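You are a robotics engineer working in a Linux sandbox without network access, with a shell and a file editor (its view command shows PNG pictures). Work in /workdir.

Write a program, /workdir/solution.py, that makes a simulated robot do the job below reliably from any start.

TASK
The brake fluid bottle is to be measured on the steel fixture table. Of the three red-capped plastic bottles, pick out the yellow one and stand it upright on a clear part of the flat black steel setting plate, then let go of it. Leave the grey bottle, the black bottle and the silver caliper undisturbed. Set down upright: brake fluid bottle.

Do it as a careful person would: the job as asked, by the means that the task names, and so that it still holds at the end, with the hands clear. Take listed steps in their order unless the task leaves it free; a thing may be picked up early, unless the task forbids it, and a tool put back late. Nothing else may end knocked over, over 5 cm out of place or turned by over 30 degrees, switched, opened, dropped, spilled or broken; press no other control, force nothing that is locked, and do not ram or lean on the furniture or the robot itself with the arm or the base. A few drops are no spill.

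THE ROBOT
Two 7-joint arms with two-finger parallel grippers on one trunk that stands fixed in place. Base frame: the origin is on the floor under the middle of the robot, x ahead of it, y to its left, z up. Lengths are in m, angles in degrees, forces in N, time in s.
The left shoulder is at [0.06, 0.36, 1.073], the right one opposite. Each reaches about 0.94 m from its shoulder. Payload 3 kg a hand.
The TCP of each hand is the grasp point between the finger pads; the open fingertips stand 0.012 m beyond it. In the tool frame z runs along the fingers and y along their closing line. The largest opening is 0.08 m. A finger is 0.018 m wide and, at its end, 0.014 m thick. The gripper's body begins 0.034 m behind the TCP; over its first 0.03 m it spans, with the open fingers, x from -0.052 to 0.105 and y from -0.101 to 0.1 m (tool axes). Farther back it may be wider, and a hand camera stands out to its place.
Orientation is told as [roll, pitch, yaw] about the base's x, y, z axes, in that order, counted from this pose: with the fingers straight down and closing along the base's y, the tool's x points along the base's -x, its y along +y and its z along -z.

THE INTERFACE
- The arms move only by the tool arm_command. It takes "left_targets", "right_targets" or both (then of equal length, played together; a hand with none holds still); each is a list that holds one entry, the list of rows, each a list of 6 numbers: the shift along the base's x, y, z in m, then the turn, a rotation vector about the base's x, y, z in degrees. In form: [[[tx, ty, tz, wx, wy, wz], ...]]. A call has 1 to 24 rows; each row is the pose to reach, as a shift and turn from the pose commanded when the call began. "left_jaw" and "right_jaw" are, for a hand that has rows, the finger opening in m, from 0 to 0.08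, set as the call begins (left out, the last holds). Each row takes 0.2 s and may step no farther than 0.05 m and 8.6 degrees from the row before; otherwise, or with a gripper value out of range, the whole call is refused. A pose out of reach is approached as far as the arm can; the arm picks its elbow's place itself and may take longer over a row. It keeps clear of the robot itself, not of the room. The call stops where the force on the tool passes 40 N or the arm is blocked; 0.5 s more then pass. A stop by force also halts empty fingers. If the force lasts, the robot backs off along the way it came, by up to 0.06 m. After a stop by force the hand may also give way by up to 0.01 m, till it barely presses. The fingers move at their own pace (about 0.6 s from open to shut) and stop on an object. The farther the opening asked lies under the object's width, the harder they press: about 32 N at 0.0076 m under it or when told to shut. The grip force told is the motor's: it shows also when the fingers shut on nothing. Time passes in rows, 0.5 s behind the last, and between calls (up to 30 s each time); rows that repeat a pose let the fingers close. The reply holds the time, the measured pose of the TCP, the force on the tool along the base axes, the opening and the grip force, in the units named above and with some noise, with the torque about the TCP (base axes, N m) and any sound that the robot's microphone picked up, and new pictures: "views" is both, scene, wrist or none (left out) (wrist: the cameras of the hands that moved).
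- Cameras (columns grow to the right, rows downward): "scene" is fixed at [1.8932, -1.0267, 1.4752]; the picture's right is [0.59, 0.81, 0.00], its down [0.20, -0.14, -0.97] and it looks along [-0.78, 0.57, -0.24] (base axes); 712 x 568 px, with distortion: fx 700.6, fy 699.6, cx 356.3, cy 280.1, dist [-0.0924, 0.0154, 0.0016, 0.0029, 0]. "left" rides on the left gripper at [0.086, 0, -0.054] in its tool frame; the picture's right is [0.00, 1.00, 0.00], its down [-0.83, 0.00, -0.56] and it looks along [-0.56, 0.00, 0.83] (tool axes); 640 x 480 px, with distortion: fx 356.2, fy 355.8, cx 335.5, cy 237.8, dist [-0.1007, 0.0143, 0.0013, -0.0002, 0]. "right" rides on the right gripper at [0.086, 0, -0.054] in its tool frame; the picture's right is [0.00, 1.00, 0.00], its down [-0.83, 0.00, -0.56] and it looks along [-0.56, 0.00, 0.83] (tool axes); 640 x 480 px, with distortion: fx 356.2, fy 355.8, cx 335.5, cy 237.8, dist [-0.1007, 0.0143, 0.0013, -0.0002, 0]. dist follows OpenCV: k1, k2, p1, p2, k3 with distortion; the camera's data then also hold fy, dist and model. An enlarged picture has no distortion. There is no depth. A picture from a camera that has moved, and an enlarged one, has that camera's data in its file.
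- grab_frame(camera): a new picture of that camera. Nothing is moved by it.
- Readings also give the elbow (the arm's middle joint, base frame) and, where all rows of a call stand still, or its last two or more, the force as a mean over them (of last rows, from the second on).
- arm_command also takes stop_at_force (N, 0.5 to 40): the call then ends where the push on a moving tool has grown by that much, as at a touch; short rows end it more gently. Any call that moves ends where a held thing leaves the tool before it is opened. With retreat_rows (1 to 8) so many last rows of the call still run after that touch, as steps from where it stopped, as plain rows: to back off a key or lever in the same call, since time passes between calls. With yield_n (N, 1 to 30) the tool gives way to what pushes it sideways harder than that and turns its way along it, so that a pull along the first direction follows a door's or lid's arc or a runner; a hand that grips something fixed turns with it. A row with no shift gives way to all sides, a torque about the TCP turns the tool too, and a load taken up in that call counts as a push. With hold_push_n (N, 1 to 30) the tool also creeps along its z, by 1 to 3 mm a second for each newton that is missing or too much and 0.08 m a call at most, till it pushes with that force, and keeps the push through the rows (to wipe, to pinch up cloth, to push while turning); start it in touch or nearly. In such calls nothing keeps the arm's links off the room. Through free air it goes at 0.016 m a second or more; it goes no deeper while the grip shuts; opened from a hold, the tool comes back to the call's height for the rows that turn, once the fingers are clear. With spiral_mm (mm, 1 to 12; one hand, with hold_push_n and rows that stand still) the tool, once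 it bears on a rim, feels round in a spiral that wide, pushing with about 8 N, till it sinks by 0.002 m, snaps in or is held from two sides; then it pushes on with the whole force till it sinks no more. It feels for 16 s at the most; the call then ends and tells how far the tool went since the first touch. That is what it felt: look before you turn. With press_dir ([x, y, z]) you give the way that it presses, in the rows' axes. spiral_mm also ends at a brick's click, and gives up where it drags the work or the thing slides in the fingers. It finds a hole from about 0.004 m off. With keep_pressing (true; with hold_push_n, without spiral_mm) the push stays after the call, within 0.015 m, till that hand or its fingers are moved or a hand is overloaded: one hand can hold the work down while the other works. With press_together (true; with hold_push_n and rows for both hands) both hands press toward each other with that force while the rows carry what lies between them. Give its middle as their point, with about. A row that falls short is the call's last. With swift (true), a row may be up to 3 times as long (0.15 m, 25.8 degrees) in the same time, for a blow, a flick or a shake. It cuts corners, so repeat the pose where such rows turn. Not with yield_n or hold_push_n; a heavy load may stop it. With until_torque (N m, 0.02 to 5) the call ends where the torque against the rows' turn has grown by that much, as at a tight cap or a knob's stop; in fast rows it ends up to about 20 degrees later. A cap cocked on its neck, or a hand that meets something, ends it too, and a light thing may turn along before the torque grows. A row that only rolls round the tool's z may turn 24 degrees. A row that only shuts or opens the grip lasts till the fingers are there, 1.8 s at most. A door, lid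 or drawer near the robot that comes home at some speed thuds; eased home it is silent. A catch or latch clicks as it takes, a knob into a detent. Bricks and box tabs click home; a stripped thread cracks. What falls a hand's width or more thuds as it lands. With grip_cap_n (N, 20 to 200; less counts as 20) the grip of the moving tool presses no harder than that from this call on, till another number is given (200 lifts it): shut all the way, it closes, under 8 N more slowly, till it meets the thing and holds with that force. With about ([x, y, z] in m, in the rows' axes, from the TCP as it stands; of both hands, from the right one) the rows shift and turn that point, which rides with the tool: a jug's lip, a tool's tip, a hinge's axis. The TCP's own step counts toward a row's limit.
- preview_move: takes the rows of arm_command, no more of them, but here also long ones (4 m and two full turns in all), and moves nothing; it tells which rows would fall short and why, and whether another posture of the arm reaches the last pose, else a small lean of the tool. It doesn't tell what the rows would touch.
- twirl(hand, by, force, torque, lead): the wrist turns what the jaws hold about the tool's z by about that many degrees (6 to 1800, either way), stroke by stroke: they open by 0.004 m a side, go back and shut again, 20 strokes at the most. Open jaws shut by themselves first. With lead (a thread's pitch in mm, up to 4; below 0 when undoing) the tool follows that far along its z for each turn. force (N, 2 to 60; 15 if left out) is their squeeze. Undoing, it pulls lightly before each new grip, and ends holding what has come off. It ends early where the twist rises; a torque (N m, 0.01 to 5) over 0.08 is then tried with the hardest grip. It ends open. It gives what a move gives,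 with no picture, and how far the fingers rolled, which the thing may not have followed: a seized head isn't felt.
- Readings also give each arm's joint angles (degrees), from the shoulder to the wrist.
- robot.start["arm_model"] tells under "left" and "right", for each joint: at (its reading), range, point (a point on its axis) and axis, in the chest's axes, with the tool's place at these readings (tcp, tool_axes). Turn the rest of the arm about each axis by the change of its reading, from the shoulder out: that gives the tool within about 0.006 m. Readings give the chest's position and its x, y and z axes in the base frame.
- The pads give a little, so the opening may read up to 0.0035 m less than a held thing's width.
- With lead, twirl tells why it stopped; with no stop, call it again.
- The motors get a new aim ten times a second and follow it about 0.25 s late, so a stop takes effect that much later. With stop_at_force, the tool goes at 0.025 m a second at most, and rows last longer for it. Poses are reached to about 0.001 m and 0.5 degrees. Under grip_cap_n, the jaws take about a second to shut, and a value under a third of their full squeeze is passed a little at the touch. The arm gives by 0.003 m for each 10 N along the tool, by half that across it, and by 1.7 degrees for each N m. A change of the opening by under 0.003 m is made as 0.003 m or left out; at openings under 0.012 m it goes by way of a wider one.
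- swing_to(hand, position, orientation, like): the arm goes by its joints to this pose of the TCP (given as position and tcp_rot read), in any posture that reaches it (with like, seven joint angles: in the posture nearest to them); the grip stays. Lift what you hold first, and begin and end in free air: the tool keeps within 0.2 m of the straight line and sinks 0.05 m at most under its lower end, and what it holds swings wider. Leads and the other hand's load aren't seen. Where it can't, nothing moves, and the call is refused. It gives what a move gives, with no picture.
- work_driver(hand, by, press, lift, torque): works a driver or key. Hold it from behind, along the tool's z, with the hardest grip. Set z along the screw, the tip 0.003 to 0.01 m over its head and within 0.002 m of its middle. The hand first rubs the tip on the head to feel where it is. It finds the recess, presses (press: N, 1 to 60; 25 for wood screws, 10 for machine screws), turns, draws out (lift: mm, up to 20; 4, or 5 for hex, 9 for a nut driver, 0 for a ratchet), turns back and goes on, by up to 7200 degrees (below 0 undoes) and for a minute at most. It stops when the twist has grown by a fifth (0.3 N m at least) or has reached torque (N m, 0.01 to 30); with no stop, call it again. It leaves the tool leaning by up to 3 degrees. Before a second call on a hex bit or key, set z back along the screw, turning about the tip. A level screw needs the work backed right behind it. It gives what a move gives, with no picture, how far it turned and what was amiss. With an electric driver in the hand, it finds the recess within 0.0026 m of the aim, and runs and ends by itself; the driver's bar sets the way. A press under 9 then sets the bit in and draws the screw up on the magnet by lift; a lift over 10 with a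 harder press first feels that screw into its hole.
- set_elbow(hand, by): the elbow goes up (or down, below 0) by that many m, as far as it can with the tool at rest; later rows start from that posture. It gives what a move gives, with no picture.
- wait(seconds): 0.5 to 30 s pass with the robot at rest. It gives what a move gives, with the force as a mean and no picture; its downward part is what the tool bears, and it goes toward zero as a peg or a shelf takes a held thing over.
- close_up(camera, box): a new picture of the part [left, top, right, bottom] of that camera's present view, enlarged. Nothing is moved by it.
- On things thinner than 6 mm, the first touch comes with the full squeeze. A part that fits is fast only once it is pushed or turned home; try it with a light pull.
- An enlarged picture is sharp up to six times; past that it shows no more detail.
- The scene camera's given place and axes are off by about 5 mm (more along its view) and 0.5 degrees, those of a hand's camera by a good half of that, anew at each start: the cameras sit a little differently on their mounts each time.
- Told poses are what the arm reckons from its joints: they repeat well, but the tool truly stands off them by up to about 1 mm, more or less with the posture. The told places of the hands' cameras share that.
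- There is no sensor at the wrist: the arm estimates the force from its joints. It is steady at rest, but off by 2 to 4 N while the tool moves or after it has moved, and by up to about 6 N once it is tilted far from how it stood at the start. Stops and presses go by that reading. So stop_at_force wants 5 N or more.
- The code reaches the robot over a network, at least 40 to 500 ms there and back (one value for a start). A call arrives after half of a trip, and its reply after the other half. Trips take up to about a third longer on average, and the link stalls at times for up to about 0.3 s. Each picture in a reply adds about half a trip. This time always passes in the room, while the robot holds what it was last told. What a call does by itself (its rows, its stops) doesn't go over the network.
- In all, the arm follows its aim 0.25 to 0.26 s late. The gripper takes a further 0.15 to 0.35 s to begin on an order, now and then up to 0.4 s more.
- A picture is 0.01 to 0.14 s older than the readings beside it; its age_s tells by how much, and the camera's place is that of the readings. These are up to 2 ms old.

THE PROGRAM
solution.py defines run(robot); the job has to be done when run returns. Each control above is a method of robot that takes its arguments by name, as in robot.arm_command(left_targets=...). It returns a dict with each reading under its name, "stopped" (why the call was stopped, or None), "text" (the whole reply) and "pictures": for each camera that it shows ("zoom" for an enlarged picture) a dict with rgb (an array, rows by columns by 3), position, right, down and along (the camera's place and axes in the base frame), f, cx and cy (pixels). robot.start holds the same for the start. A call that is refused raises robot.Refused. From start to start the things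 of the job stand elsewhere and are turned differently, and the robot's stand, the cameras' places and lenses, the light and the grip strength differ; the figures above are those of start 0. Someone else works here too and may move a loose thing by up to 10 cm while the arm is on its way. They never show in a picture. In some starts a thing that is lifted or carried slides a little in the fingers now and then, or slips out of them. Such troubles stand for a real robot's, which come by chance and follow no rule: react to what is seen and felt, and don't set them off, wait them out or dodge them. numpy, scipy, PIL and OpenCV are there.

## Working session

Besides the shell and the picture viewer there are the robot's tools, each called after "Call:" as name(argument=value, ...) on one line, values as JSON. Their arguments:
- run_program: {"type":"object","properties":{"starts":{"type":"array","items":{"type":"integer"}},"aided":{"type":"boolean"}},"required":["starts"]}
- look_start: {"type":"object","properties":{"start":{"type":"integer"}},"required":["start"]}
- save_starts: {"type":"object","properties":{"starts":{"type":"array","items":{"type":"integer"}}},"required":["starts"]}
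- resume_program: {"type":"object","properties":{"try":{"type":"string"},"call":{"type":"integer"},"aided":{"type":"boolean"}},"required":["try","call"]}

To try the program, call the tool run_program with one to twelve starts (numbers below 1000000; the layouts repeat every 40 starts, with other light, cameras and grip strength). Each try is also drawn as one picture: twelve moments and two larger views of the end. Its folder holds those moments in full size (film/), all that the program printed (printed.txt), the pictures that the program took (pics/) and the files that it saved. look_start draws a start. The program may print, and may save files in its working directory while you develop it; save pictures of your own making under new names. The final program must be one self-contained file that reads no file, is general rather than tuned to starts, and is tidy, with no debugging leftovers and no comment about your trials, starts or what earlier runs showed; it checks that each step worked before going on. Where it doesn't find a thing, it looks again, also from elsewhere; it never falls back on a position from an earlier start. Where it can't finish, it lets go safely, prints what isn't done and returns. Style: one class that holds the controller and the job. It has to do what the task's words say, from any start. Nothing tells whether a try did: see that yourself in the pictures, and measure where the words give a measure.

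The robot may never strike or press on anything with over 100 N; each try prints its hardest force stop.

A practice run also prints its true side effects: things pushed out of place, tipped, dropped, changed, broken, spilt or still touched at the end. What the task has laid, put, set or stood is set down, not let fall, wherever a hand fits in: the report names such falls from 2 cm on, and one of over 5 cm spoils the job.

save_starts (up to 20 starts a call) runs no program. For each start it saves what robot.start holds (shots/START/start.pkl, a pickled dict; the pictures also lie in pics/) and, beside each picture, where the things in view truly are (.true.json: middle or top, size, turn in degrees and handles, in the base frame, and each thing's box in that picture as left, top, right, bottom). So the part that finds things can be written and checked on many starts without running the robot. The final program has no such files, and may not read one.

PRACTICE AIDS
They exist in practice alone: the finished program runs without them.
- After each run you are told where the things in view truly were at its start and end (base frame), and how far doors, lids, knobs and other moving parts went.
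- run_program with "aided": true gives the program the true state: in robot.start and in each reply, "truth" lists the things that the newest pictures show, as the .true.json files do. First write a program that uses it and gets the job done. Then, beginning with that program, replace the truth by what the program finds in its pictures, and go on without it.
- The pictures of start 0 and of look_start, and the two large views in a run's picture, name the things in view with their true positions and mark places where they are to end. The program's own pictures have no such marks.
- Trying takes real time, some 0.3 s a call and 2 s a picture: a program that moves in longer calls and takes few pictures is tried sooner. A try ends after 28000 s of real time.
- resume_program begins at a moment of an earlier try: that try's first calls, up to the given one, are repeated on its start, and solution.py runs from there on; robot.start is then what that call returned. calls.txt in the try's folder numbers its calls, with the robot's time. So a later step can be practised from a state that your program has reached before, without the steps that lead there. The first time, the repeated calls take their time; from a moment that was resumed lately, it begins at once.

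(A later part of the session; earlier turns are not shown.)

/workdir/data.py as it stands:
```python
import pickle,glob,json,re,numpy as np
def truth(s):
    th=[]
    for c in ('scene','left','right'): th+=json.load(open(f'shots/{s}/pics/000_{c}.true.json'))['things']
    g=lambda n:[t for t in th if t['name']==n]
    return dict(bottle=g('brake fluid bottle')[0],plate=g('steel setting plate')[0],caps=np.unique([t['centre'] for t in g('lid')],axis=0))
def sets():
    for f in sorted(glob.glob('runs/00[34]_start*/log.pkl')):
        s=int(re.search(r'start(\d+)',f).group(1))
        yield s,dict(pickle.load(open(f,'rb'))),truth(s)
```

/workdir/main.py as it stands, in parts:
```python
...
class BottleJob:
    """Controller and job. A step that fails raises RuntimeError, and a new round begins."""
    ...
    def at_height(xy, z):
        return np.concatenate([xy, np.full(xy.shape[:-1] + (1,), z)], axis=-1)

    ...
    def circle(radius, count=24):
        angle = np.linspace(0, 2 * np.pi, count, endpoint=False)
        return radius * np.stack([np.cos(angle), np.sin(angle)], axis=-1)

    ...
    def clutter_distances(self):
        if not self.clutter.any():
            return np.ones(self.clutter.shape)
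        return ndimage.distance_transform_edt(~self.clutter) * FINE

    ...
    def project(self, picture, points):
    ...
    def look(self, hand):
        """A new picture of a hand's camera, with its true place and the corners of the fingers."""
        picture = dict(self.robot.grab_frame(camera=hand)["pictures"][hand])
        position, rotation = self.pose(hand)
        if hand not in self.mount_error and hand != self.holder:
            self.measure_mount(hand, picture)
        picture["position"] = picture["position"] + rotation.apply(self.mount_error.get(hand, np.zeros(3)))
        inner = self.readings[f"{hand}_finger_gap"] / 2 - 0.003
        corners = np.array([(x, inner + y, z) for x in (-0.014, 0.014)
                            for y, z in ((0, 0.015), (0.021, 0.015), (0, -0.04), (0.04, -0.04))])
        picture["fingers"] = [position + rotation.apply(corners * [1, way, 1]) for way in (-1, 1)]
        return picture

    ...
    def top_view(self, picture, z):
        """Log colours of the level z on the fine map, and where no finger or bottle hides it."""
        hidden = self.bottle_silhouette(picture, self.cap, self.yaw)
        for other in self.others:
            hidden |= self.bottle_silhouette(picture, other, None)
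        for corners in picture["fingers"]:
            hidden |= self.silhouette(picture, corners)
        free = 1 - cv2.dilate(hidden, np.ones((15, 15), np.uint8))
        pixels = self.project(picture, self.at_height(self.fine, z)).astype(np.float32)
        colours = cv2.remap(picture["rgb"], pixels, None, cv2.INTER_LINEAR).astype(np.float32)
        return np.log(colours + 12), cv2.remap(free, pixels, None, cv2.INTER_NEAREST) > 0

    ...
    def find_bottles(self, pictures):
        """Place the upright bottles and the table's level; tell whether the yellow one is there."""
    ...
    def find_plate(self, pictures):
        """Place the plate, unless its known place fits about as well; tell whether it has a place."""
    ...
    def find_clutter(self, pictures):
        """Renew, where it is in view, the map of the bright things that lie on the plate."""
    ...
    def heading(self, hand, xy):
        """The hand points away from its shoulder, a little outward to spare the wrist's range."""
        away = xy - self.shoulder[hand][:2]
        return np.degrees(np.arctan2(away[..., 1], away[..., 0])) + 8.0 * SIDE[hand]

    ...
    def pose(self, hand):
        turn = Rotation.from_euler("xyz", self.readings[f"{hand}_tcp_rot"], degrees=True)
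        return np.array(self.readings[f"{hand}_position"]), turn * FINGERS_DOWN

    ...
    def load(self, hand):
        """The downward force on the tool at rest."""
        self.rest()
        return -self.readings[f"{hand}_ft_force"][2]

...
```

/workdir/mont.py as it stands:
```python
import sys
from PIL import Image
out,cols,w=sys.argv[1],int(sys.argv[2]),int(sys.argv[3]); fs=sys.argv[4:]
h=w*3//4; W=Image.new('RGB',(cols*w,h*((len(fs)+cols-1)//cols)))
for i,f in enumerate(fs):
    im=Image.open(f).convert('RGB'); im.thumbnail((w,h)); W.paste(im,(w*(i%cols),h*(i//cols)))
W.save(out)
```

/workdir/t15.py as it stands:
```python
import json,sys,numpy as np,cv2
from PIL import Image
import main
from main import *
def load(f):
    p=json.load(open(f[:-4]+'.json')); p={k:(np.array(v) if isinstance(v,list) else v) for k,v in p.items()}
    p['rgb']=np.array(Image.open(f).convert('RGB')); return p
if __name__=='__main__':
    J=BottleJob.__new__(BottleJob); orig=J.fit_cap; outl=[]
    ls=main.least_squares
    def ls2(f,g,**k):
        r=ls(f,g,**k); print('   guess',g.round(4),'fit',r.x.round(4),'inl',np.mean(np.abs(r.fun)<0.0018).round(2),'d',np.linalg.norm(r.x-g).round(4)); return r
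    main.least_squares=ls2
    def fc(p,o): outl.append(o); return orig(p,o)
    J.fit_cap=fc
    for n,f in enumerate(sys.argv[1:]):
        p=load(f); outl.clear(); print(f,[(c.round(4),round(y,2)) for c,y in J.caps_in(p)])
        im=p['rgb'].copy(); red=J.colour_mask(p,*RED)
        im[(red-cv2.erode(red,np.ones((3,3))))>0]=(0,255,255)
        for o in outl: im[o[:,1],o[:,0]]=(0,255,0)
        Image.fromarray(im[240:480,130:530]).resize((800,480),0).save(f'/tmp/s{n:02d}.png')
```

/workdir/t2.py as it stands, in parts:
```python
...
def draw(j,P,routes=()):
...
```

View /workdir/m.png

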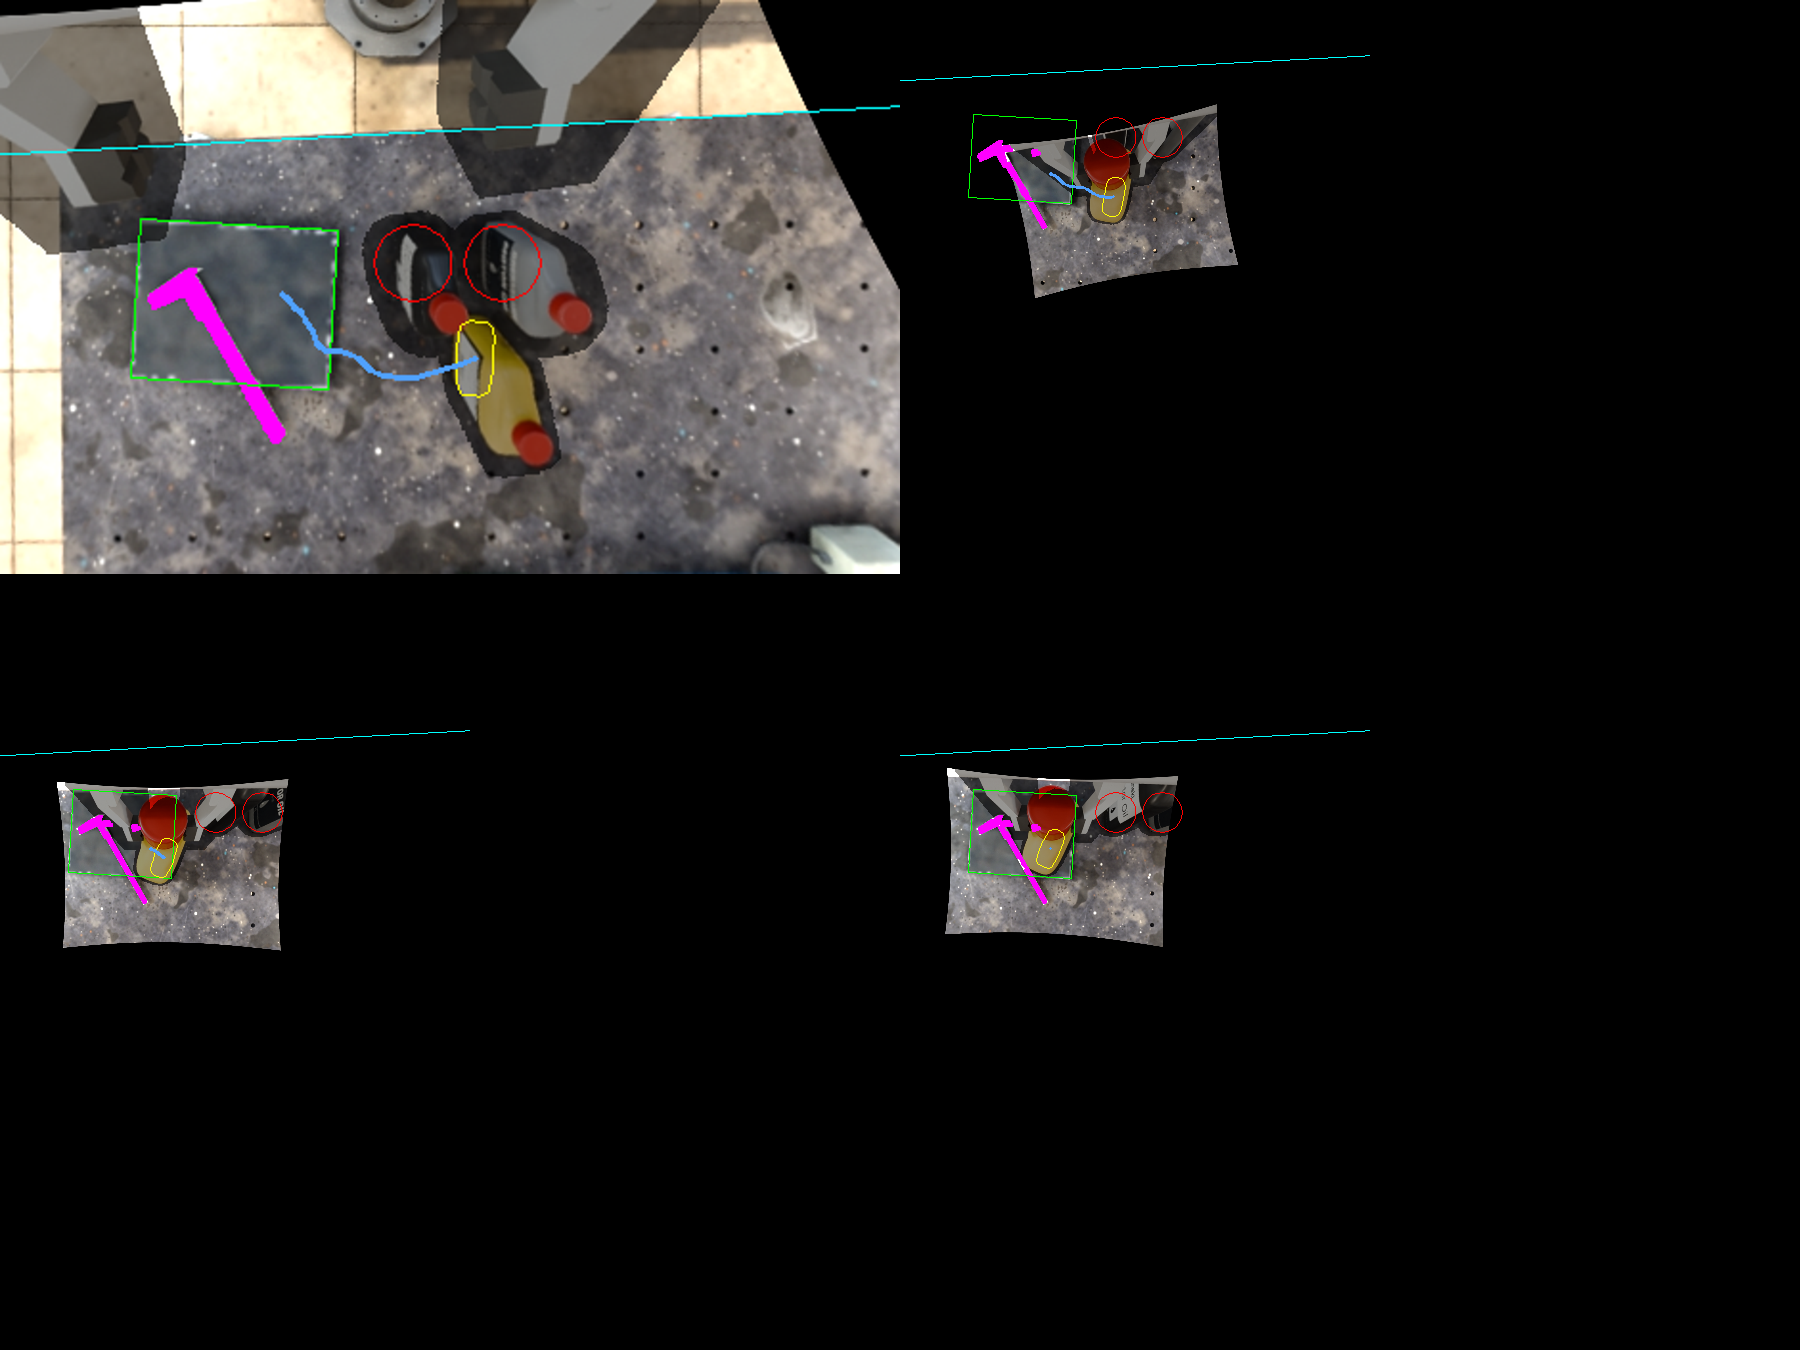

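```bash
cd /workdir && cat > t25.py <<'E'
exec(open('t24.py').read().split('# carry looks')[0].split('turn=j.heading')[0])
from scipy.spatial.transform import Rotation as R
import cv2
fs={'left':d+'061_left.png','right':d+'062_right.png'}
p=load(fs['right'])
z=-0.56*p['down']+0.83*p['along']; y=p['right']; x=np.cross(y,z); rot=R.from_matrix(np.c_[x,y,z]); pos=p['position']-rot.apply([.086,0,-.054])
j.pose=lambda h:(pos,rot); j.holder='right'; j.readings['right_finger_gap']=.037; j.cap=pos+[0,0,.003]
q=j.look('right'); c0=j.clutter.copy(); j.find_clutter([q]); new=j.clutter&~c0
uv=j.project(q,j.at_height(j.fine[new],j.table_z+.018)); print(new.sum(),uv.min(0),uv.max(0))
im=q['rgb'].copy()
for u,v in uv.round().astype(int): cv2.circle(im,(u,v),1,(255,0,255),-1)
for c in q['fingers']: cv2.polylines(im,[cv2.convexHull(j.project(q,c).round().astype(np.int32))],True,(0,255,0))
for xx,col in ((.02,(255,0,0)),(.025,(0,255,255)),(.03,(0,0,255))):
    e=pos+rot.apply(np.c_[np.full(21,xx),np.linspace(-.1,.1,21),np.full(21,-.034)]); cv2.polylines(im,[j.project(q,e).round().astype(np.int32)],False,col)
Image.fromarray(im).resize((1280,960)).save('m.png')
E
python t25.py
```

```text
[ 0.8010719  -0.0072835   1.11428207] 177.0 [array([0.65045826, 0.03606054, 1.1153508 ]), array([ 0.65143236, -0.10383097,  1.11385864])] [ 0.71497076 -0.38316442 -3.5618647 ]
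right 32.0 [ 0.7  -0.31]
62 [615.30728327 458.62443881] [639.44542998 479.13349329]
```

View /workdir/m.png

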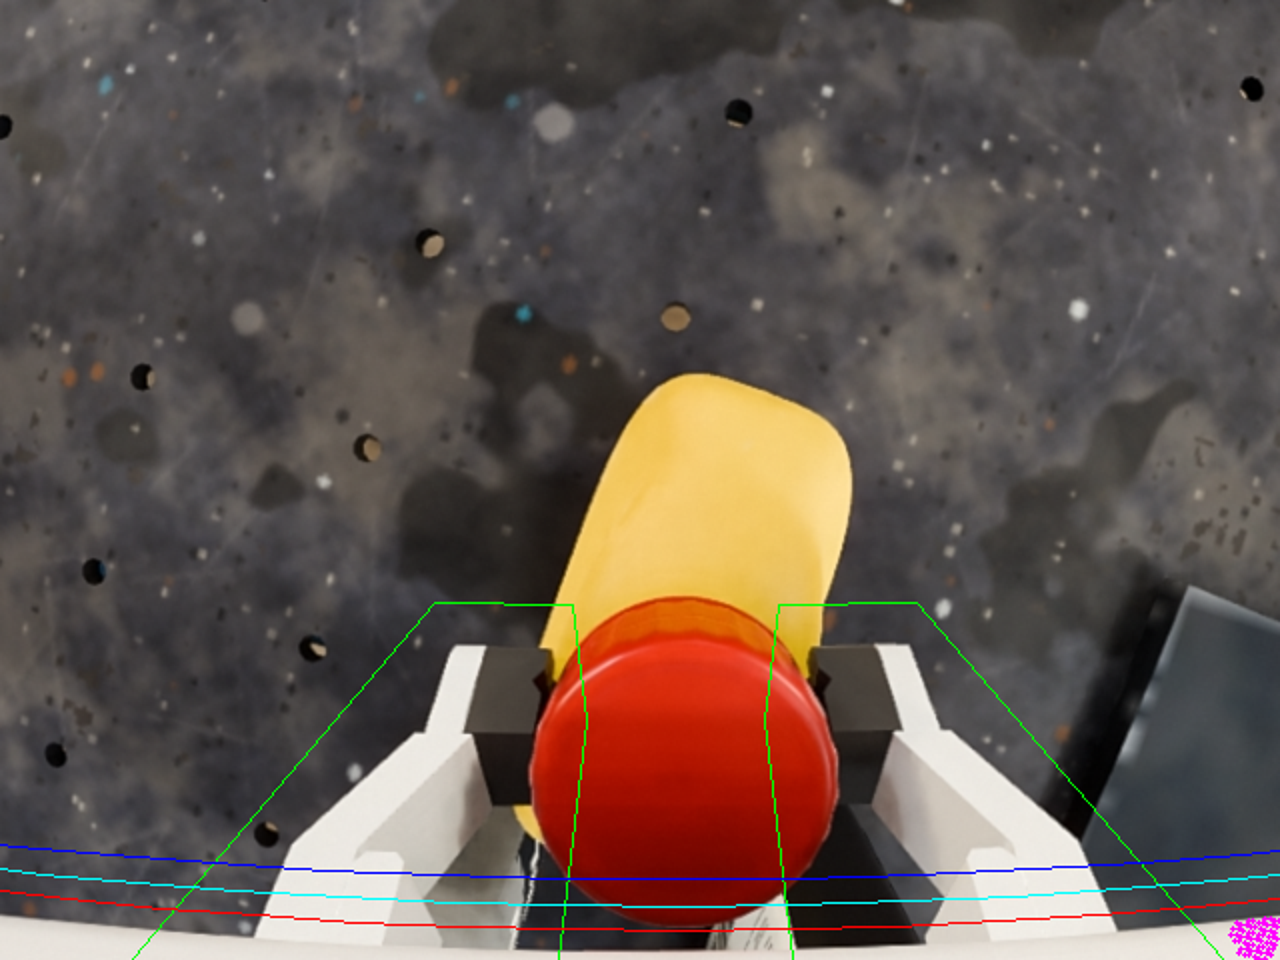

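```bash
cd /workdir && python - <<'E'
s=open('main.py').read()
s=s.replace('''with its true place and the corners of the fingers."""''','''with its true place and the corners of the fingers and palm."""''')
s=s.replace('''        corners = np.array([(x, inner + y, z) for x in (-0.014, 0.014)
                            for y, z in ((0, 0.015), (0.021, 0.015), (0, -0.04), (0.04, -0.04))])
        picture["fingers"] = [position + rotation.apply(corners * [1, way, 1]) for way in (-1, 1)]
''','''        finger = np.array([(x, inner + y, z) for x in (-0.014, 0.014)
                           for y, z in ((0, 0.015), (0.021, 0.015), (0, -0.04), (0.04, -0.04))])
        palm = np.array([(x, y, -0.034) for x in (-0.02, 0.02) for y in (-0.1, 0.0, 0.1)])
        picture["hand"] = [position + rotation.apply(part) for part in (finger, finger * [1, -1, 1], palm)]
''')
s=s.replace('''and where no finger or bottle hides it."""''','''and where no hand or bottle hides it."""''')
s=s.replace('for corners in picture["fingers"]:','for corners in picture["hand"]:')
open('main.py','w').write(s)
E
diff main.py main_v15.py; grep -n fingers\" *.py | grep -v main_v | grep -v solution | head
cat > t26.py <<'E'
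import pickle,glob,re,numpy as np,cv2,sys,os
import main as M, main_v15 as O
from t15 import load
from scipy import ndimage
from scipy.spatial.transform import Rotation as R
from multiprocessing import Pool
class Rb: pass
def tcp(p):
    z=-0.56*p['down']+0.83*p['along']; y=p['right']; rot=R.from_matrix(np.c_[np.cross(y,z),y,z]); return p['position']-rot.apply([.086,0,-.054]),rot
def one(d):
    n=int(re.findall(r'start(\d+)',d)[0]); out=[]
    fs=[f for f in sorted(glob.glob(d+'/pics/*t.png')) if '/000_' not in f]; num=lambda f:int(os.path.basename(f)[:3])
    pairs=[{'left':load(a),'right':load(b),'n':num(a)} for a,b in zip(fs,fs[1:]) if 'left' in a and 'right' in b and num(b)==num(a)+1]
    mount={}
    for X in (O,M):
        r=Rb(); r.start=pickle.load(open(f'shots/{n%40}/start.pkl','rb')); j=X.BottleJob(r); ref=None; bad=[]; j.mount_error=mount
        for pr in pairs:
            j.pose=lambda h:tcp(pr[h]); r.grab_frame=lambda camera:{'pictures':pr}
            low=[h for h in X.SIDE if j.pose(h)[0][2]<1.3]; j.holder=low[0] if low else None
            for h in X.SIDE: j.readings[h+'_finger_gap']=.037 if h in low else .08
            P={h:j.look(h) for h in X.SIDE}
            if not low:
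                j.find_bottles(P.values())
                if j.plate is None: j.find_plate(P.values())
                j.find_clutter(P.values())
                if ref is None:
                    lab,k=ndimage.label(j.clutter); big=np.argmax(np.bincount(lab.ravel())[1:])+1; ref=ndimage.distance_transform_edt(lab!=big)*3
            else:
                pos=j.pose(j.holder)[0]; j.yaw+=j.heading(j.holder,pos[:2])-j.heading(j.holder,j.cap[:2]); j.cap=pos+[0,0,.003]
                j.find_clutter([P[j.holder]])
            false=(j.clutter&(ref>15)).sum(); lost=(j.clutter_distances()[ref==0]>.015).sum()
            if false or lost: bad.append((pr['n'],'c' if low else 's',int(false),int(lost)))
        out.append(bad)
    return n,out
if __name__=='__main__':
    for n,(a,b) in Pool(2).imap(one,sorted(glob.glob(sys.argv[1]))):
        if a or b: print(n,'old',a,'\n    new',b,flush=True)
E
time python t26.py 'runs/02[0-5]_*'
```

```text
187c187
<         """A new picture of a hand's camera, with its true place and the corners of the fingers and palm."""
---
>         """A new picture of a hand's camera, with its true place and the corners of the fingers."""
194,197c194,196
<         finger = np.array([(x, inner + y, z) for x in (-0.014, 0.014)
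<                            for y, z in ((0, 0.015), (0.021, 0.015), (0, -0.04), (0.04, -0.04))])
<         palm = np.array([(x, y, -0.034) for x in (-0.02, 0.02) for y in (-0.1, 0.0, 0.1)])
<         picture["hand"] = [position + rotation.apply(part) for part in (finger, finger * [1, -1, 1], palm)]
---
>         corners = np.array([(x, inner + y, z) for x in (-0.014, 0.014)
>                             for y, z in ((0, 0.015), (0.021, 0.015), (0, -0.04), (0.04, -0.04))])
>         picture["fingers"] = [position + rotation.apply(corners * [1, way, 1]) for way in (-1, 1)]
216c215
<         """Log colours of the level z on the fine map, and where no hand or bottle hides it."""
---
>         """Log colours of the level z on the fine map, and where no finger or bottle hides it."""
220c219
<         for corners in picture["hand"]:
---
>         for corners in picture["fingers"]:
main.py:734:            raise RuntimeError("the cap is not between the fingers")
main.py:761:            raise RuntimeError("the bottle has slipped from the fingers")
124 old [(4, 's', 1169, 0), (20, 'c', 1169, 0), (25, 'c', 1169, 0), (30, 'c', 1169, 0), (35, 'c', 1169, 0), (40, 'c', 1004, 22), (45, 'c', 821, 191), (50, 'c', 993, 269), (61, 's', 1081, 0)] 
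    new [(4, 's', 1169, 0), (20, 'c', 1169, 0), (25, 'c', 1169, 0), (30, 'c', 1169, 0), (35, 'c', 1169, 0), (40, 'c', 1004, 22), (45, 'c', 821, 191), (50, 'c', 993, 269), (61, 's', 1081, 0)]
126 old [(86, 'c', 12, 0)] 
    new [(86, 'c', 12, 0)]
128 old [(4, 's', 39, 0), (20, 'c', 39, 0), (25, 'c', 39, 0), (30, 'c', 39, 0), (35, 'c', 39, 0), (45, 's', 30, 0), (61, 'c', 30, 0), (66, 'c', 30, 0), (71, 'c', 30, 0), (76, 'c', 30, 0)] 
    new [(4, 's', 39, 0), (20, 'c', 39, 0), (25, 'c', 39, 0), (30, 'c', 39, 0), (35, 'c', 39, 0), (45, 's', 30, 0), (61, 'c', 30, 0), (66, 'c', 30, 0), (71, 'c', 30, 0), (76, 'c', 30, 0)]
129 old [(50, 'c', 0, 5), (60, 's', 76, 0)] 
    new [(50, 'c', 0, 5), (60, 's', 76, 0)]
153 old [(4, 's', 9, 0), (20, 'c', 9, 0), (25, 'c', 9, 0), (30, 'c', 9, 0), (35, 'c', 9, 0), (40, 'c', 9, 0), (45, 'c', 9, 0)] 
    new [(4, 's', 9, 0), (20, 'c', 9, 0), (25, 'c', 9, 0), (30, 'c', 9, 0), (35, 'c', 9, 0), (40, 'c', 9, 0), (45, 'c', 9, 0)]
155 old [(4, 's', 34, 0), (20, 'c', 34, 0), (25, 'c', 34, 0), (30, 'c', 34, 0), (35, 'c', 34, 0), (46, 's', 24, 0), (62, 'c', 24, 0), (67, 'c', 24, 0), (72, 'c', 24, 0), (77, 'c', 24, 0), (82, 'c', 12, 0)] 
    new [(4, 's', 34, 0), (20, 'c', 34, 0), (25, 'c', 34, 0), (30, 'c', 34, 0), (35, 'c', 34, 0), (46, 's', 24, 0), (62, 'c', 24, 0), (67, 'c', 24, 0), (72, 'c', 24, 0), (77, 'c', 24, 0), (82, 'c', 12, 0)]
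157 old [(40, 'c', 82, 0), (45, 'c', 39, 0), (55, 's', 24, 0)] 
    new [(40, 'c', 82, 0), (45, 'c', 39, 0), (55, 's', 24, 0)]
158 old [(77, 'c', 0, 4)] 
    new [(77, 'c', 0, 4)]
134 old [(4, 's', 51, 0), (20, 'c', 51, 0), (25, 'c', 51, 0), (30, 'c', 51, 0), (35, 'c', 51, 0), (40, 'c', 51, 0), (45, 'c', 51, 0), (56, 's', 46, 0), (72, 'c', 46, 0), (77, 'c', 21, 0), (82, 'c', 21, 0), (87, 'c', 19, 0), (97, 's', 48, 0)] 
    new [(4, 's', 51, 0), (20, 'c', 51, 0), (25, 'c', 51, 0), (30, 'c', 51, 0), (35, 'c', 51, 0), (40, 'c', 51, 0), (45, 'c', 51, 0), (56, 's', 46, 0), (72, 'c', 46, 0), (77, 'c', 21, 0), (82, 'c', 21, 0), (87, 'c', 19, 0), (97, 's', 48, 0)]
140 old [(4, 's', 18, 0), (20, 'c', 18, 0), (25, 'c', 18, 0), (30, 'c', 18, 0), (35, 'c', 18, 0), (40, 'c', 18, 0), (45, 'c', 136, 0), (56, 's', 24, 0), (72, 'c', 6, 0), (92, 's', 21, 0)] 
    new [(4, 's', 18, 0), (20, 'c', 18, 0), (25, 'c', 18, 0), (30, 'c', 18, 0), (35, 'c', 18, 0), (40, 'c', 18, 0), (45, 'c', 136, 0), (56, 's', 24, 0), (72, 'c', 6, 0), (92, 's', 21, 0)]
141 old [(56, 's', 27, 0)] 
    new [(56, 's', 27, 0)]
143 old [(35, 'c', 0, 3), (40, 'c', 0, 4), (45, 'c', 0, 2)] 
    new [(35, 'c', 0, 3), (40, 'c', 0, 4), (45, 'c', 0, 2)]
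144 old [(72, 's', 12, 0), (76, 's', 9, 0), (92, 'c', 9, 0), (96, 'c', 9, 0)] 
    new [(72, 's', 12, 0), (76, 's', 9, 0), (92, 'c', 9, 0), (96, 'c', 9, 0)]
161 old [(129, 'c', 0, 8), (133, 'c', 0, 10), (138, 'c', 0, 12)] 
    new [(129, 'c', 0, 8), (133, 'c', 0, 10), (138, 'c', 0, 12)]
162 old [] 
    new [(4, 's', 30, 0), (19, 'c', 30, 0), (24, 'c', 30, 0), (29, 'c', 30, 0), (34, 'c', 30, 0), (39, 'c', 15, 0), (54, 's', 30, 0)]
163 old [(4, 's', 1196, 0), (20, 'c', 1196, 0), (25, 'c', 1196, 0), (30, 'c', 1145, 0), (35, 'c', 943, 9), (40, 'c', 925, 35), (45, 'c', 1617, 130), (55, 's', 1925, 0)] 
    new [(4, 's', 1196, 0), (20, 'c', 1196, 0), (25, 'c', 1196, 0), (30, 'c', 1145, 0), (35, 'c', 943, 0), (40, 'c', 925, 19), (45, 'c', 1617, 120), (55, 's', 1925, 0)]
164 old [(50, 'c', 27, 0), (60, 's', 36, 0)] 
    new [(50, 'c', 27, 0), (60, 's', 36, 0)]
165 old [(30, 'c', 0, 8)] 
    new [(30, 'c', 0, 8)]
167 old [(30, 'c', 0, 2), (35, 'c', 0, 4), (40, 'c', 0, 21), (51, 's', 0, 5)] 
    new [(30, 'c', 0, 2), (35, 'c', 0, 4), (40, 'c', 0, 21), (51, 's', 0, 5)]
168 old [(4, 's', 24, 0), (20, 'c', 24, 0), (25, 'c', 24, 0), (30, 'c', 24, 0), (35, 'c', 24, 0), (46, 's', 18, 0), (62, 'c', 18, 0), (67, 'c', 18, 0), (72, 'c', 18, 0), (77, 'c', 18, 0), (97, 's', 21, 0)] 
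    new [(4, 's', 24, 0), (20, 'c', 24, 0), (25, 'c', 24, 0), (30, 'c', 24, 0), (35, 'c', 24, 0), (46, 's', 18, 0), (62, 'c', 18, 0), (67, 'c', 18, 0), (72, 'c', 18, 0), (77, 'c', 18, 0), (97, 's', 21, 0)]
169 old [(77, 'c', 0, 2), (82, 'c', 0, 7), (92, 's', 0, 5)] 
    new [(77, 'c', 0, 2), (82, 'c', 0, 7), (92, 's', 0, 5)]
190 old [(4, 's', 15, 0), (20, 'c', 15, 0), (25, 'c', 15, 0), (36, 's', 18, 0), (52, 'c', 18, 0), (57, 'c', 18, 0), (62, 'c', 18, 0), (67, 'c', 18, 0), (77, 's', 15, 0), (92, 'c', 15, 0), (97, 'c', 15, 0), (102, 'c', 15, 0), (107, 'c', 15, 0)] 
    new [(4, 's', 15, 0), (20, 'c', 15, 0), (25, 'c', 15, 0), (36, 's', 18, 0), (52, 'c', 18, 0), (57, 'c', 18, 0), (62, 'c', 18, 0), (67, 'c', 18, 0), (77, 's', 15, 0), (92, 'c', 15, 0), (97, 'c', 15, 0), (102, 'c', 15, 0), (107, 'c', 15, 0)]
191 old [(50, 'c', 0, 2)] 
    new [(50, 'c', 0, 2)]
193 old [(4, 's', 18, 0), (20, 'c', 18, 0), (25, 'c', 18, 0), (30, 'c', 18, 0), (35, 'c', 18, 0), (40, 'c', 18, 0), (45, 'c', 18, 0), (61, 's', 49, 0)] 
    new [(4, 's', 18, 0), (20, 'c', 18, 0), (25, 'c', 18, 0), (30, 'c', 18, 0), (35, 'c', 18, 0), (40, 'c', 18, 0), (45, 'c', 18, 0), (61, 's', 49, 0)]
195 old [(4, 's', 27, 0), (20, 'c', 27, 0), (25, 'c', 27, 0), (30, 'c', 27, 0), (35, 'c', 27, 0), (46, 's', 30, 0), (62, 'c', 30, 0), (67, 'c', 30, 0), (72, 'c', 30, 0), (77, 'c', 30, 0), (82, 'c', 12, 0), (87, 'c', 9, 0)] 
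    new [(4, 's', 27, 0), (20, 'c', 27, 0), (25, 'c', 27, 0), (30, 'c', 27, 0), (35, 'c', 27, 0), (46, 's', 30, 0), (62, 'c', 30, 0), (67, 'c', 30, 0), (72, 'c', 30, 0), (77, 'c', 30, 0), (82, 'c', 12, 0), (87, 'c', 9, 0)]
196 old [(4, 's', 12, 0), (20, 'c', 12, 0), (25, 'c', 12, 0), (30, 'c', 12, 0), (35, 'c', 12, 0), (40, 'c', 12, 0), (45, 'c', 12, 0)] 
    new [(4, 's', 12, 0), (20, 'c', 12, 0), (25, 'c', 12, 0), (30, 'c', 12, 0), (35, 'c', 12, 0), (40, 'c', 12, 0), (45, 'c', 12, 0)]
197 old [(86, 's', 147, 0)] 
    new [(86, 's', 147, 0)]
199 old [(61, 'c', 40, 0), (66, 'c', 40, 0), (71, 'c', 40, 0), (76, 'c', 40, 2)] 
    new [(76, 'c', 0, 2)]
real	1m7.229s
user	1m58.077s
sys	0m12.940s
```

```bash
cd /workdir && python - <<'E'
s=open('t26.py').read()
s=s.replace("            if false or lost: bad","""            if X is M and (n,pr['n']) in SHOW:
                from t2 import draw
                from PIL import Image
                im=draw(j,P[j.holder or 'right']); c=j.clutter; j.clutter=c&False; raw=draw(j,P[j.holder or 'right']); j.clutter=c
                a,b=((j.plate[:2]-M.MAP_ORIGIN)/M.FINE).astype(int); b-=50
                cut=lambda im:np.pad(im,((80,80),(80,80),(0,0)))[a:a+160,b:b+160]
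                im=cv2.resize(np.hstack([cut(raw),cut(im)]),None,fx=2,fy=2,interpolation=0); cv2.putText(im,f"{n} {pr['n']}",(4,20),0,.7,(0,255,0),2); Image.fromarray(im).save(f'/tmp/f{n}_{pr["n"]:03d}.png')
            if false or lost: bad""")
s=s.replace("class Rb","SHOW={(124,4),(124,50),(163,4),(163,45),(157,40),(140,45),(197,86),(129,60),(164,50),(134,4),(162,4),(193,61)}\nclass Rb")
open('t26.py','w').write(s)
E
rm -f /tmp/f1*.png; for n in 124 163 157 140 197 129 164 134 162 193; do python t26.py "runs/02[0-5]_start$n" >/dev/null; done; python mont.py m.png 3 640 /tmp/f1*.png
```

```text
multiprocessing.pool.RemoteTraceback: 
"""
Traceback (most recent call last):
  File "/workdir/t26.py", line 36, in one
    im=draw(j,P[j.holder or 'right']); c=j.clutter; j.clutter=c&False; raw=draw(j,P[j.holder or 'right']); j.clutter=c
  File "/workdir/t2.py", line 17, in draw
    n,d=j.table_edge; t=np.array([-n[1],n[0]]); cv2.polylines(im,[px([n*d+t,n*d-t])],False,(0,255,255))
    ^^^
TypeError: cannot unpack non-iterable NoneType object
"""

The above exception was the direct cause of the following exception:

Traceback (most recent call last):
  File "/workdir/t26.py", line 44, in <module>
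    for n,(a,b) in Pool(2).imap(one,sorted(glob.glob(sys.argv[1]))):
                   ~~~~~~~~~~~~^^^^^^^^^^^^^^^^^^^^^^^^^^^^^^^^^^^^
TypeError: cannot unpack non-iterable NoneType object
multiprocessing.pool.RemoteTraceback: 
"""
Traceback (most recent call last):
  File "/workdir/t26.py", line 36, in one
    im=draw(j,P[j.holder or 'right']); c=j.clutter; j.clutter=c&False; raw=draw(j,P[j.holder or 'right']); j.clutter=c
  File "/workdir/t2.py", line 17, in draw
    n,d=j.table_edge; t=np.array([-n[1],n[0]]); cv2.polylines(im,[px([n*d+t,n*d-t])],False,(0,255,255))
    ^^^
TypeError: cannot unpack non-iterable NoneType object
"""

The above exception was the direct cause of the following exception:

Traceback (most recent call last):
  File "/workdir/t26.py", line 44, in <module>
    for n,(a,b) in Pool(2).imap(one,sorted(glob.glob(sys.argv[1]))):
                   ~~~~~~~~~~~~^^^^^^^^^^^^^^^^^^^^^^^^^^^^^^^^^^^^
TypeError: cannot unpack non-iterable NoneType object
multiprocessing.pool.RemoteTraceback: 
"""
Traceback (most recent call last):
  File "/workdir/t26.py", line 36, in one
    im=draw(j,P[j.holder or 'right']); c=j.clutter; j.clutter=c&False; raw=draw(j,P[j.holder or 'right']); j.clutter=c
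  File "/workdir/t2.py", line 17, in draw
    n,d=j.table_edge; t=np.array([-n[1],n[0]]); cv2.polylines(im,[px([n*d+t,n*d-t])],False,(0,255,255))
    ^^^
TypeError: cannot unpack non-iterable NoneType object
"""

The above exception was the direct cause of the following exception:

Traceback (most recent call last):
  File "/workdir/t26.py", line 44, in <module>
    for n,(a,b) in Pool(2).imap(one,sorted(glob.glob(sys.argv[1]))):
                   ~~~~~~~~~~~~^^^^^^^^^^^^^^^^^^^^^^^^^^^^^^^^^^^^
TypeError: cannot unpack non-iterable NoneType object
multiprocessing.pool.RemoteTraceback: 
"""
Traceback (most recent call last):
  File "/workdir/t26.py", line 36, in one
    im=draw(j,P[j.holder or 'right']); c=j.clutter; j.clutter=c&False; raw=draw(j,P[j.holder or 'right']); j.clutter=c
  File "/workdir/t2.py", line 17, in draw
    n,d=j.table_edge; t=np.array([-n[1],n[0]]); cv2.polylines(im,[px([n*d+t,n*d-t])],False,(0,255,255))
    ^^^
TypeError: cannot unpack non-iterable NoneType object
"""

The above exception was the direct cause of the following exception:

Traceback (most recent call last):
  File "/workdir/t26.py", line 44, in <module>
    for n,(a,b) in Pool(2).imap(one,sorted(glob.glob(sys.argv[1]))):
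                   ~~~~~~~~~~~~^^^^^^^^^^^^^^^^^^^^^^^^^^^^^^^^^^^^
TypeError: cannot unpack non-iterable NoneType object
multiprocessing.pool.RemoteTraceback: 
"""
Traceback (most recent call last):
  File "/workdir/t26.py", line 36, in one
    im=draw(j,P[j.holder or 'right']); c=j.clutter; j.clutter=c&False; raw=draw(j,P[j.holder or 'right']); j.clutter=c
  File "/workdir/t2.py", line 17, in draw
    n,d=j.table_edge; t=np.array([-n[1],n[0]]); cv2.polylines(im,[px([n*d+t,n*d-t])],False,(0,255,255))
    ^^^
TypeError: cannot unpack non-iterable NoneType object
"""

The above exception was the direct cause of the following exception:

Traceback (most recent call last):
  File "/workdir/t26.py", line 44, in <module>
    for n,(a,b) in Pool(2).imap(one,sorted(glob.glob(sys.argv[1]))):
                   ~~~~~~~~~~~~^^^^^^^^^^^^^^^^^^^^^^^^^^^^^^^^^^^^
TypeError: cannot unpack non-iterable NoneType object
multiprocessing.pool.RemoteTraceback: 
"""
Traceback (most recent call last):
  File "/workdir/t26.py", line 36, in one
    im=draw(j,P[j.holder or 'right']); c=j.clutter; j.clutter=c&False; raw=draw(j,P[j.holder or 'right']); j.clutter=c
  File "/workdir/t2.py", line 17, in draw
    n,d=j.table_edge; t=np.array([-n[1],n[0]]); cv2.polylines(im,[px([n*d+t,n*d-t])],False,(0,255,255))
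    ^^^
TypeError: cannot unpack non-iterable NoneType object
"""

The above exception was the direct cause of the following exception:

Traceback (most recent call last):
  File "/workdir/t26.py", line 44, in <module>
    for n,(a,b) in Pool(2).imap(one,sorted(glob.glob(sys.argv[1]))):
                   ~~~~~~~~~~~~^^^^^^^^^^^^^^^^^^^^^^^^^^^^^^^^^^^^
TypeError: cannot unpack non-iterable NoneType object
multiprocessing.pool.RemoteTraceback: 
"""
Traceback (most recent call last):
  File "/workdir/t26.py", line 36, in one
    im=draw(j,P[j.holder or 'right']); c=j.clutter; j.clutter=c&False; raw=draw(j,P[j.holder or 'right']); j.clutter=c
  File "/workdir/t2.py", line 17, in draw
    n,d=j.table_edge; t=np.array([-n[1],n[0]]); cv2.polylines(im,[px([n*d+t,n*d-t])],False,(0,255,255))
    ^^^
TypeError: cannot unpack non-iterable NoneType object
"""

The above exception was the direct cause of the following exception:

Traceback (most recent call last):
  File "/workdir/t26.py", line 44, in <module>
    for n,(a,b) in Pool(2).imap(one,sorted(glob.glob(sys.argv[1]))):
                   ~~~~~~~~~~~~^^^^^^^^^^^^^^^^^^^^^^^^^^^^^^^^^^^^
TypeError: cannot unpack non-iterable NoneType object
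multiprocessing.pool.RemoteTraceback: 
"""
Traceback (most recent call last):
  File "/workdir/t26.py", line 36, in one
    im=draw(j,P[j.holder or 'right']); c=j.clutter; j.clutter=c&False; raw=draw(j,P[j.holder or 'right']); j.clutter=c
  File "/workdir/t2.py", line 17, in draw
    n,d=j.table_edge; t=np.array([-n[1],n[0]]); cv2.polylines(im,[px([n*d+t,n*d-t])],False,(0,255,255))
    ^^^
TypeError: cannot unpack non-iterable NoneType object
"""

The above exception was the direct cause of the following exception:

Traceback (most recent call last):
  File "/workdir/t26.py", line 44, in <module>
    for n,(a,b) in Pool(2).imap(one,sorted(glob.glob(sys.argv[1]))):
                   ~~~~~~~~~~~~^^^^^^^^^^^^^^^^^^^^^^^^^^^^^^^^^^^^
TypeError: cannot unpack non-iterable NoneType object
multiprocessing.pool.RemoteTraceback: 
"""
Traceback (most recent call last):
  File "/workdir/t26.py", line 36, in one
    im=draw(j,P[j.holder or 'right']); c=j.clutter; j.clutter=c&False; raw=draw(j,P[j.holder or 'right']); j.clutter=c
  File "/workdir/t2.py", line 17, in draw
    n,d=j.table_edge; t=np.array([-n[1],n[0]]); cv2.polylines(im,[px([n*d+t,n*d-t])],False,(0,255,255))
    ^^^
TypeError: cannot unpack non-iterable NoneType object
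"""

The above exception was the direct cause of the following exception:

Traceback (most recent call last):
  File "/workdir/t26.py", line 44, in <module>
    for n,(a,b) in Pool(2).imap(one,sorted(glob.glob(sys.argv[1]))):
                   ~~~~~~~~~~~~^^^^^^^^^^^^^^^^^^^^^^^^^^^^^^^^^^^^
TypeError: cannot unpack non-iterable NoneType object
multiprocessing.pool.RemoteTraceback: 
"""
Traceback (most recent call last):
  File "/workdir/t26.py", line 36, in one
    im=draw(j,P[j.holder or 'right']); c=j.clutter; j.clutter=c&False; raw=draw(j,P[j.holder or 'right']); j.clutter=c
  File "/workdir/t2.py", line 17, in draw
    n,d=j.table_edge; t=np.array([-n[1],n[0]]); cv2.polylines(im,[px([n*d+t,n*d-t])],False,(0,255,255))
    ^^^
TypeError: cannot unpack non-iterable NoneType object
"""

The above exception was the direct cause of the following exception:

Traceback (most recent call last):
  File "/workdir/t26.py", line 44, in <module>
    for n,(a,b) in Pool(2).imap(one,sorted(glob.glob(sys.argv[1]))):
                   ~~~~~~~~~~~~^^^^^^^^^^^^^^^^^^^^^^^^^^^^^^^^^^^^
TypeError: cannot unpack non-iterable NoneType object
Traceback (most recent call last):
  File "/workdir/mont.py", line 6, in <module>
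    im=Image.open(f).convert('RGB'); im.thumbnail((w,h)); W.paste(im,(w*(i%cols),h*(i//cols)))
       ~~~~~~~~~~^^^
FileNotFoundError: [Errno 2] No such file or directory: '/tmp/f1*.png'
```

View /workdir/m.png

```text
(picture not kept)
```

```bash
cd /workdir && sed -i 's/ref=None; bad=\[\];/ref=None; bad=[]; j.table_edge=(np.array([1.,0]),0.);/' t26.py && for n in 124 163 157 140 197 129 164 134 162 193; do python t26.py "runs/02[0-5]_start$n" 2>&1 >/dev/null | tail -1; done; python mont.py m.png 3 640 /tmp/f1*.png
```

```text
(no output)
```

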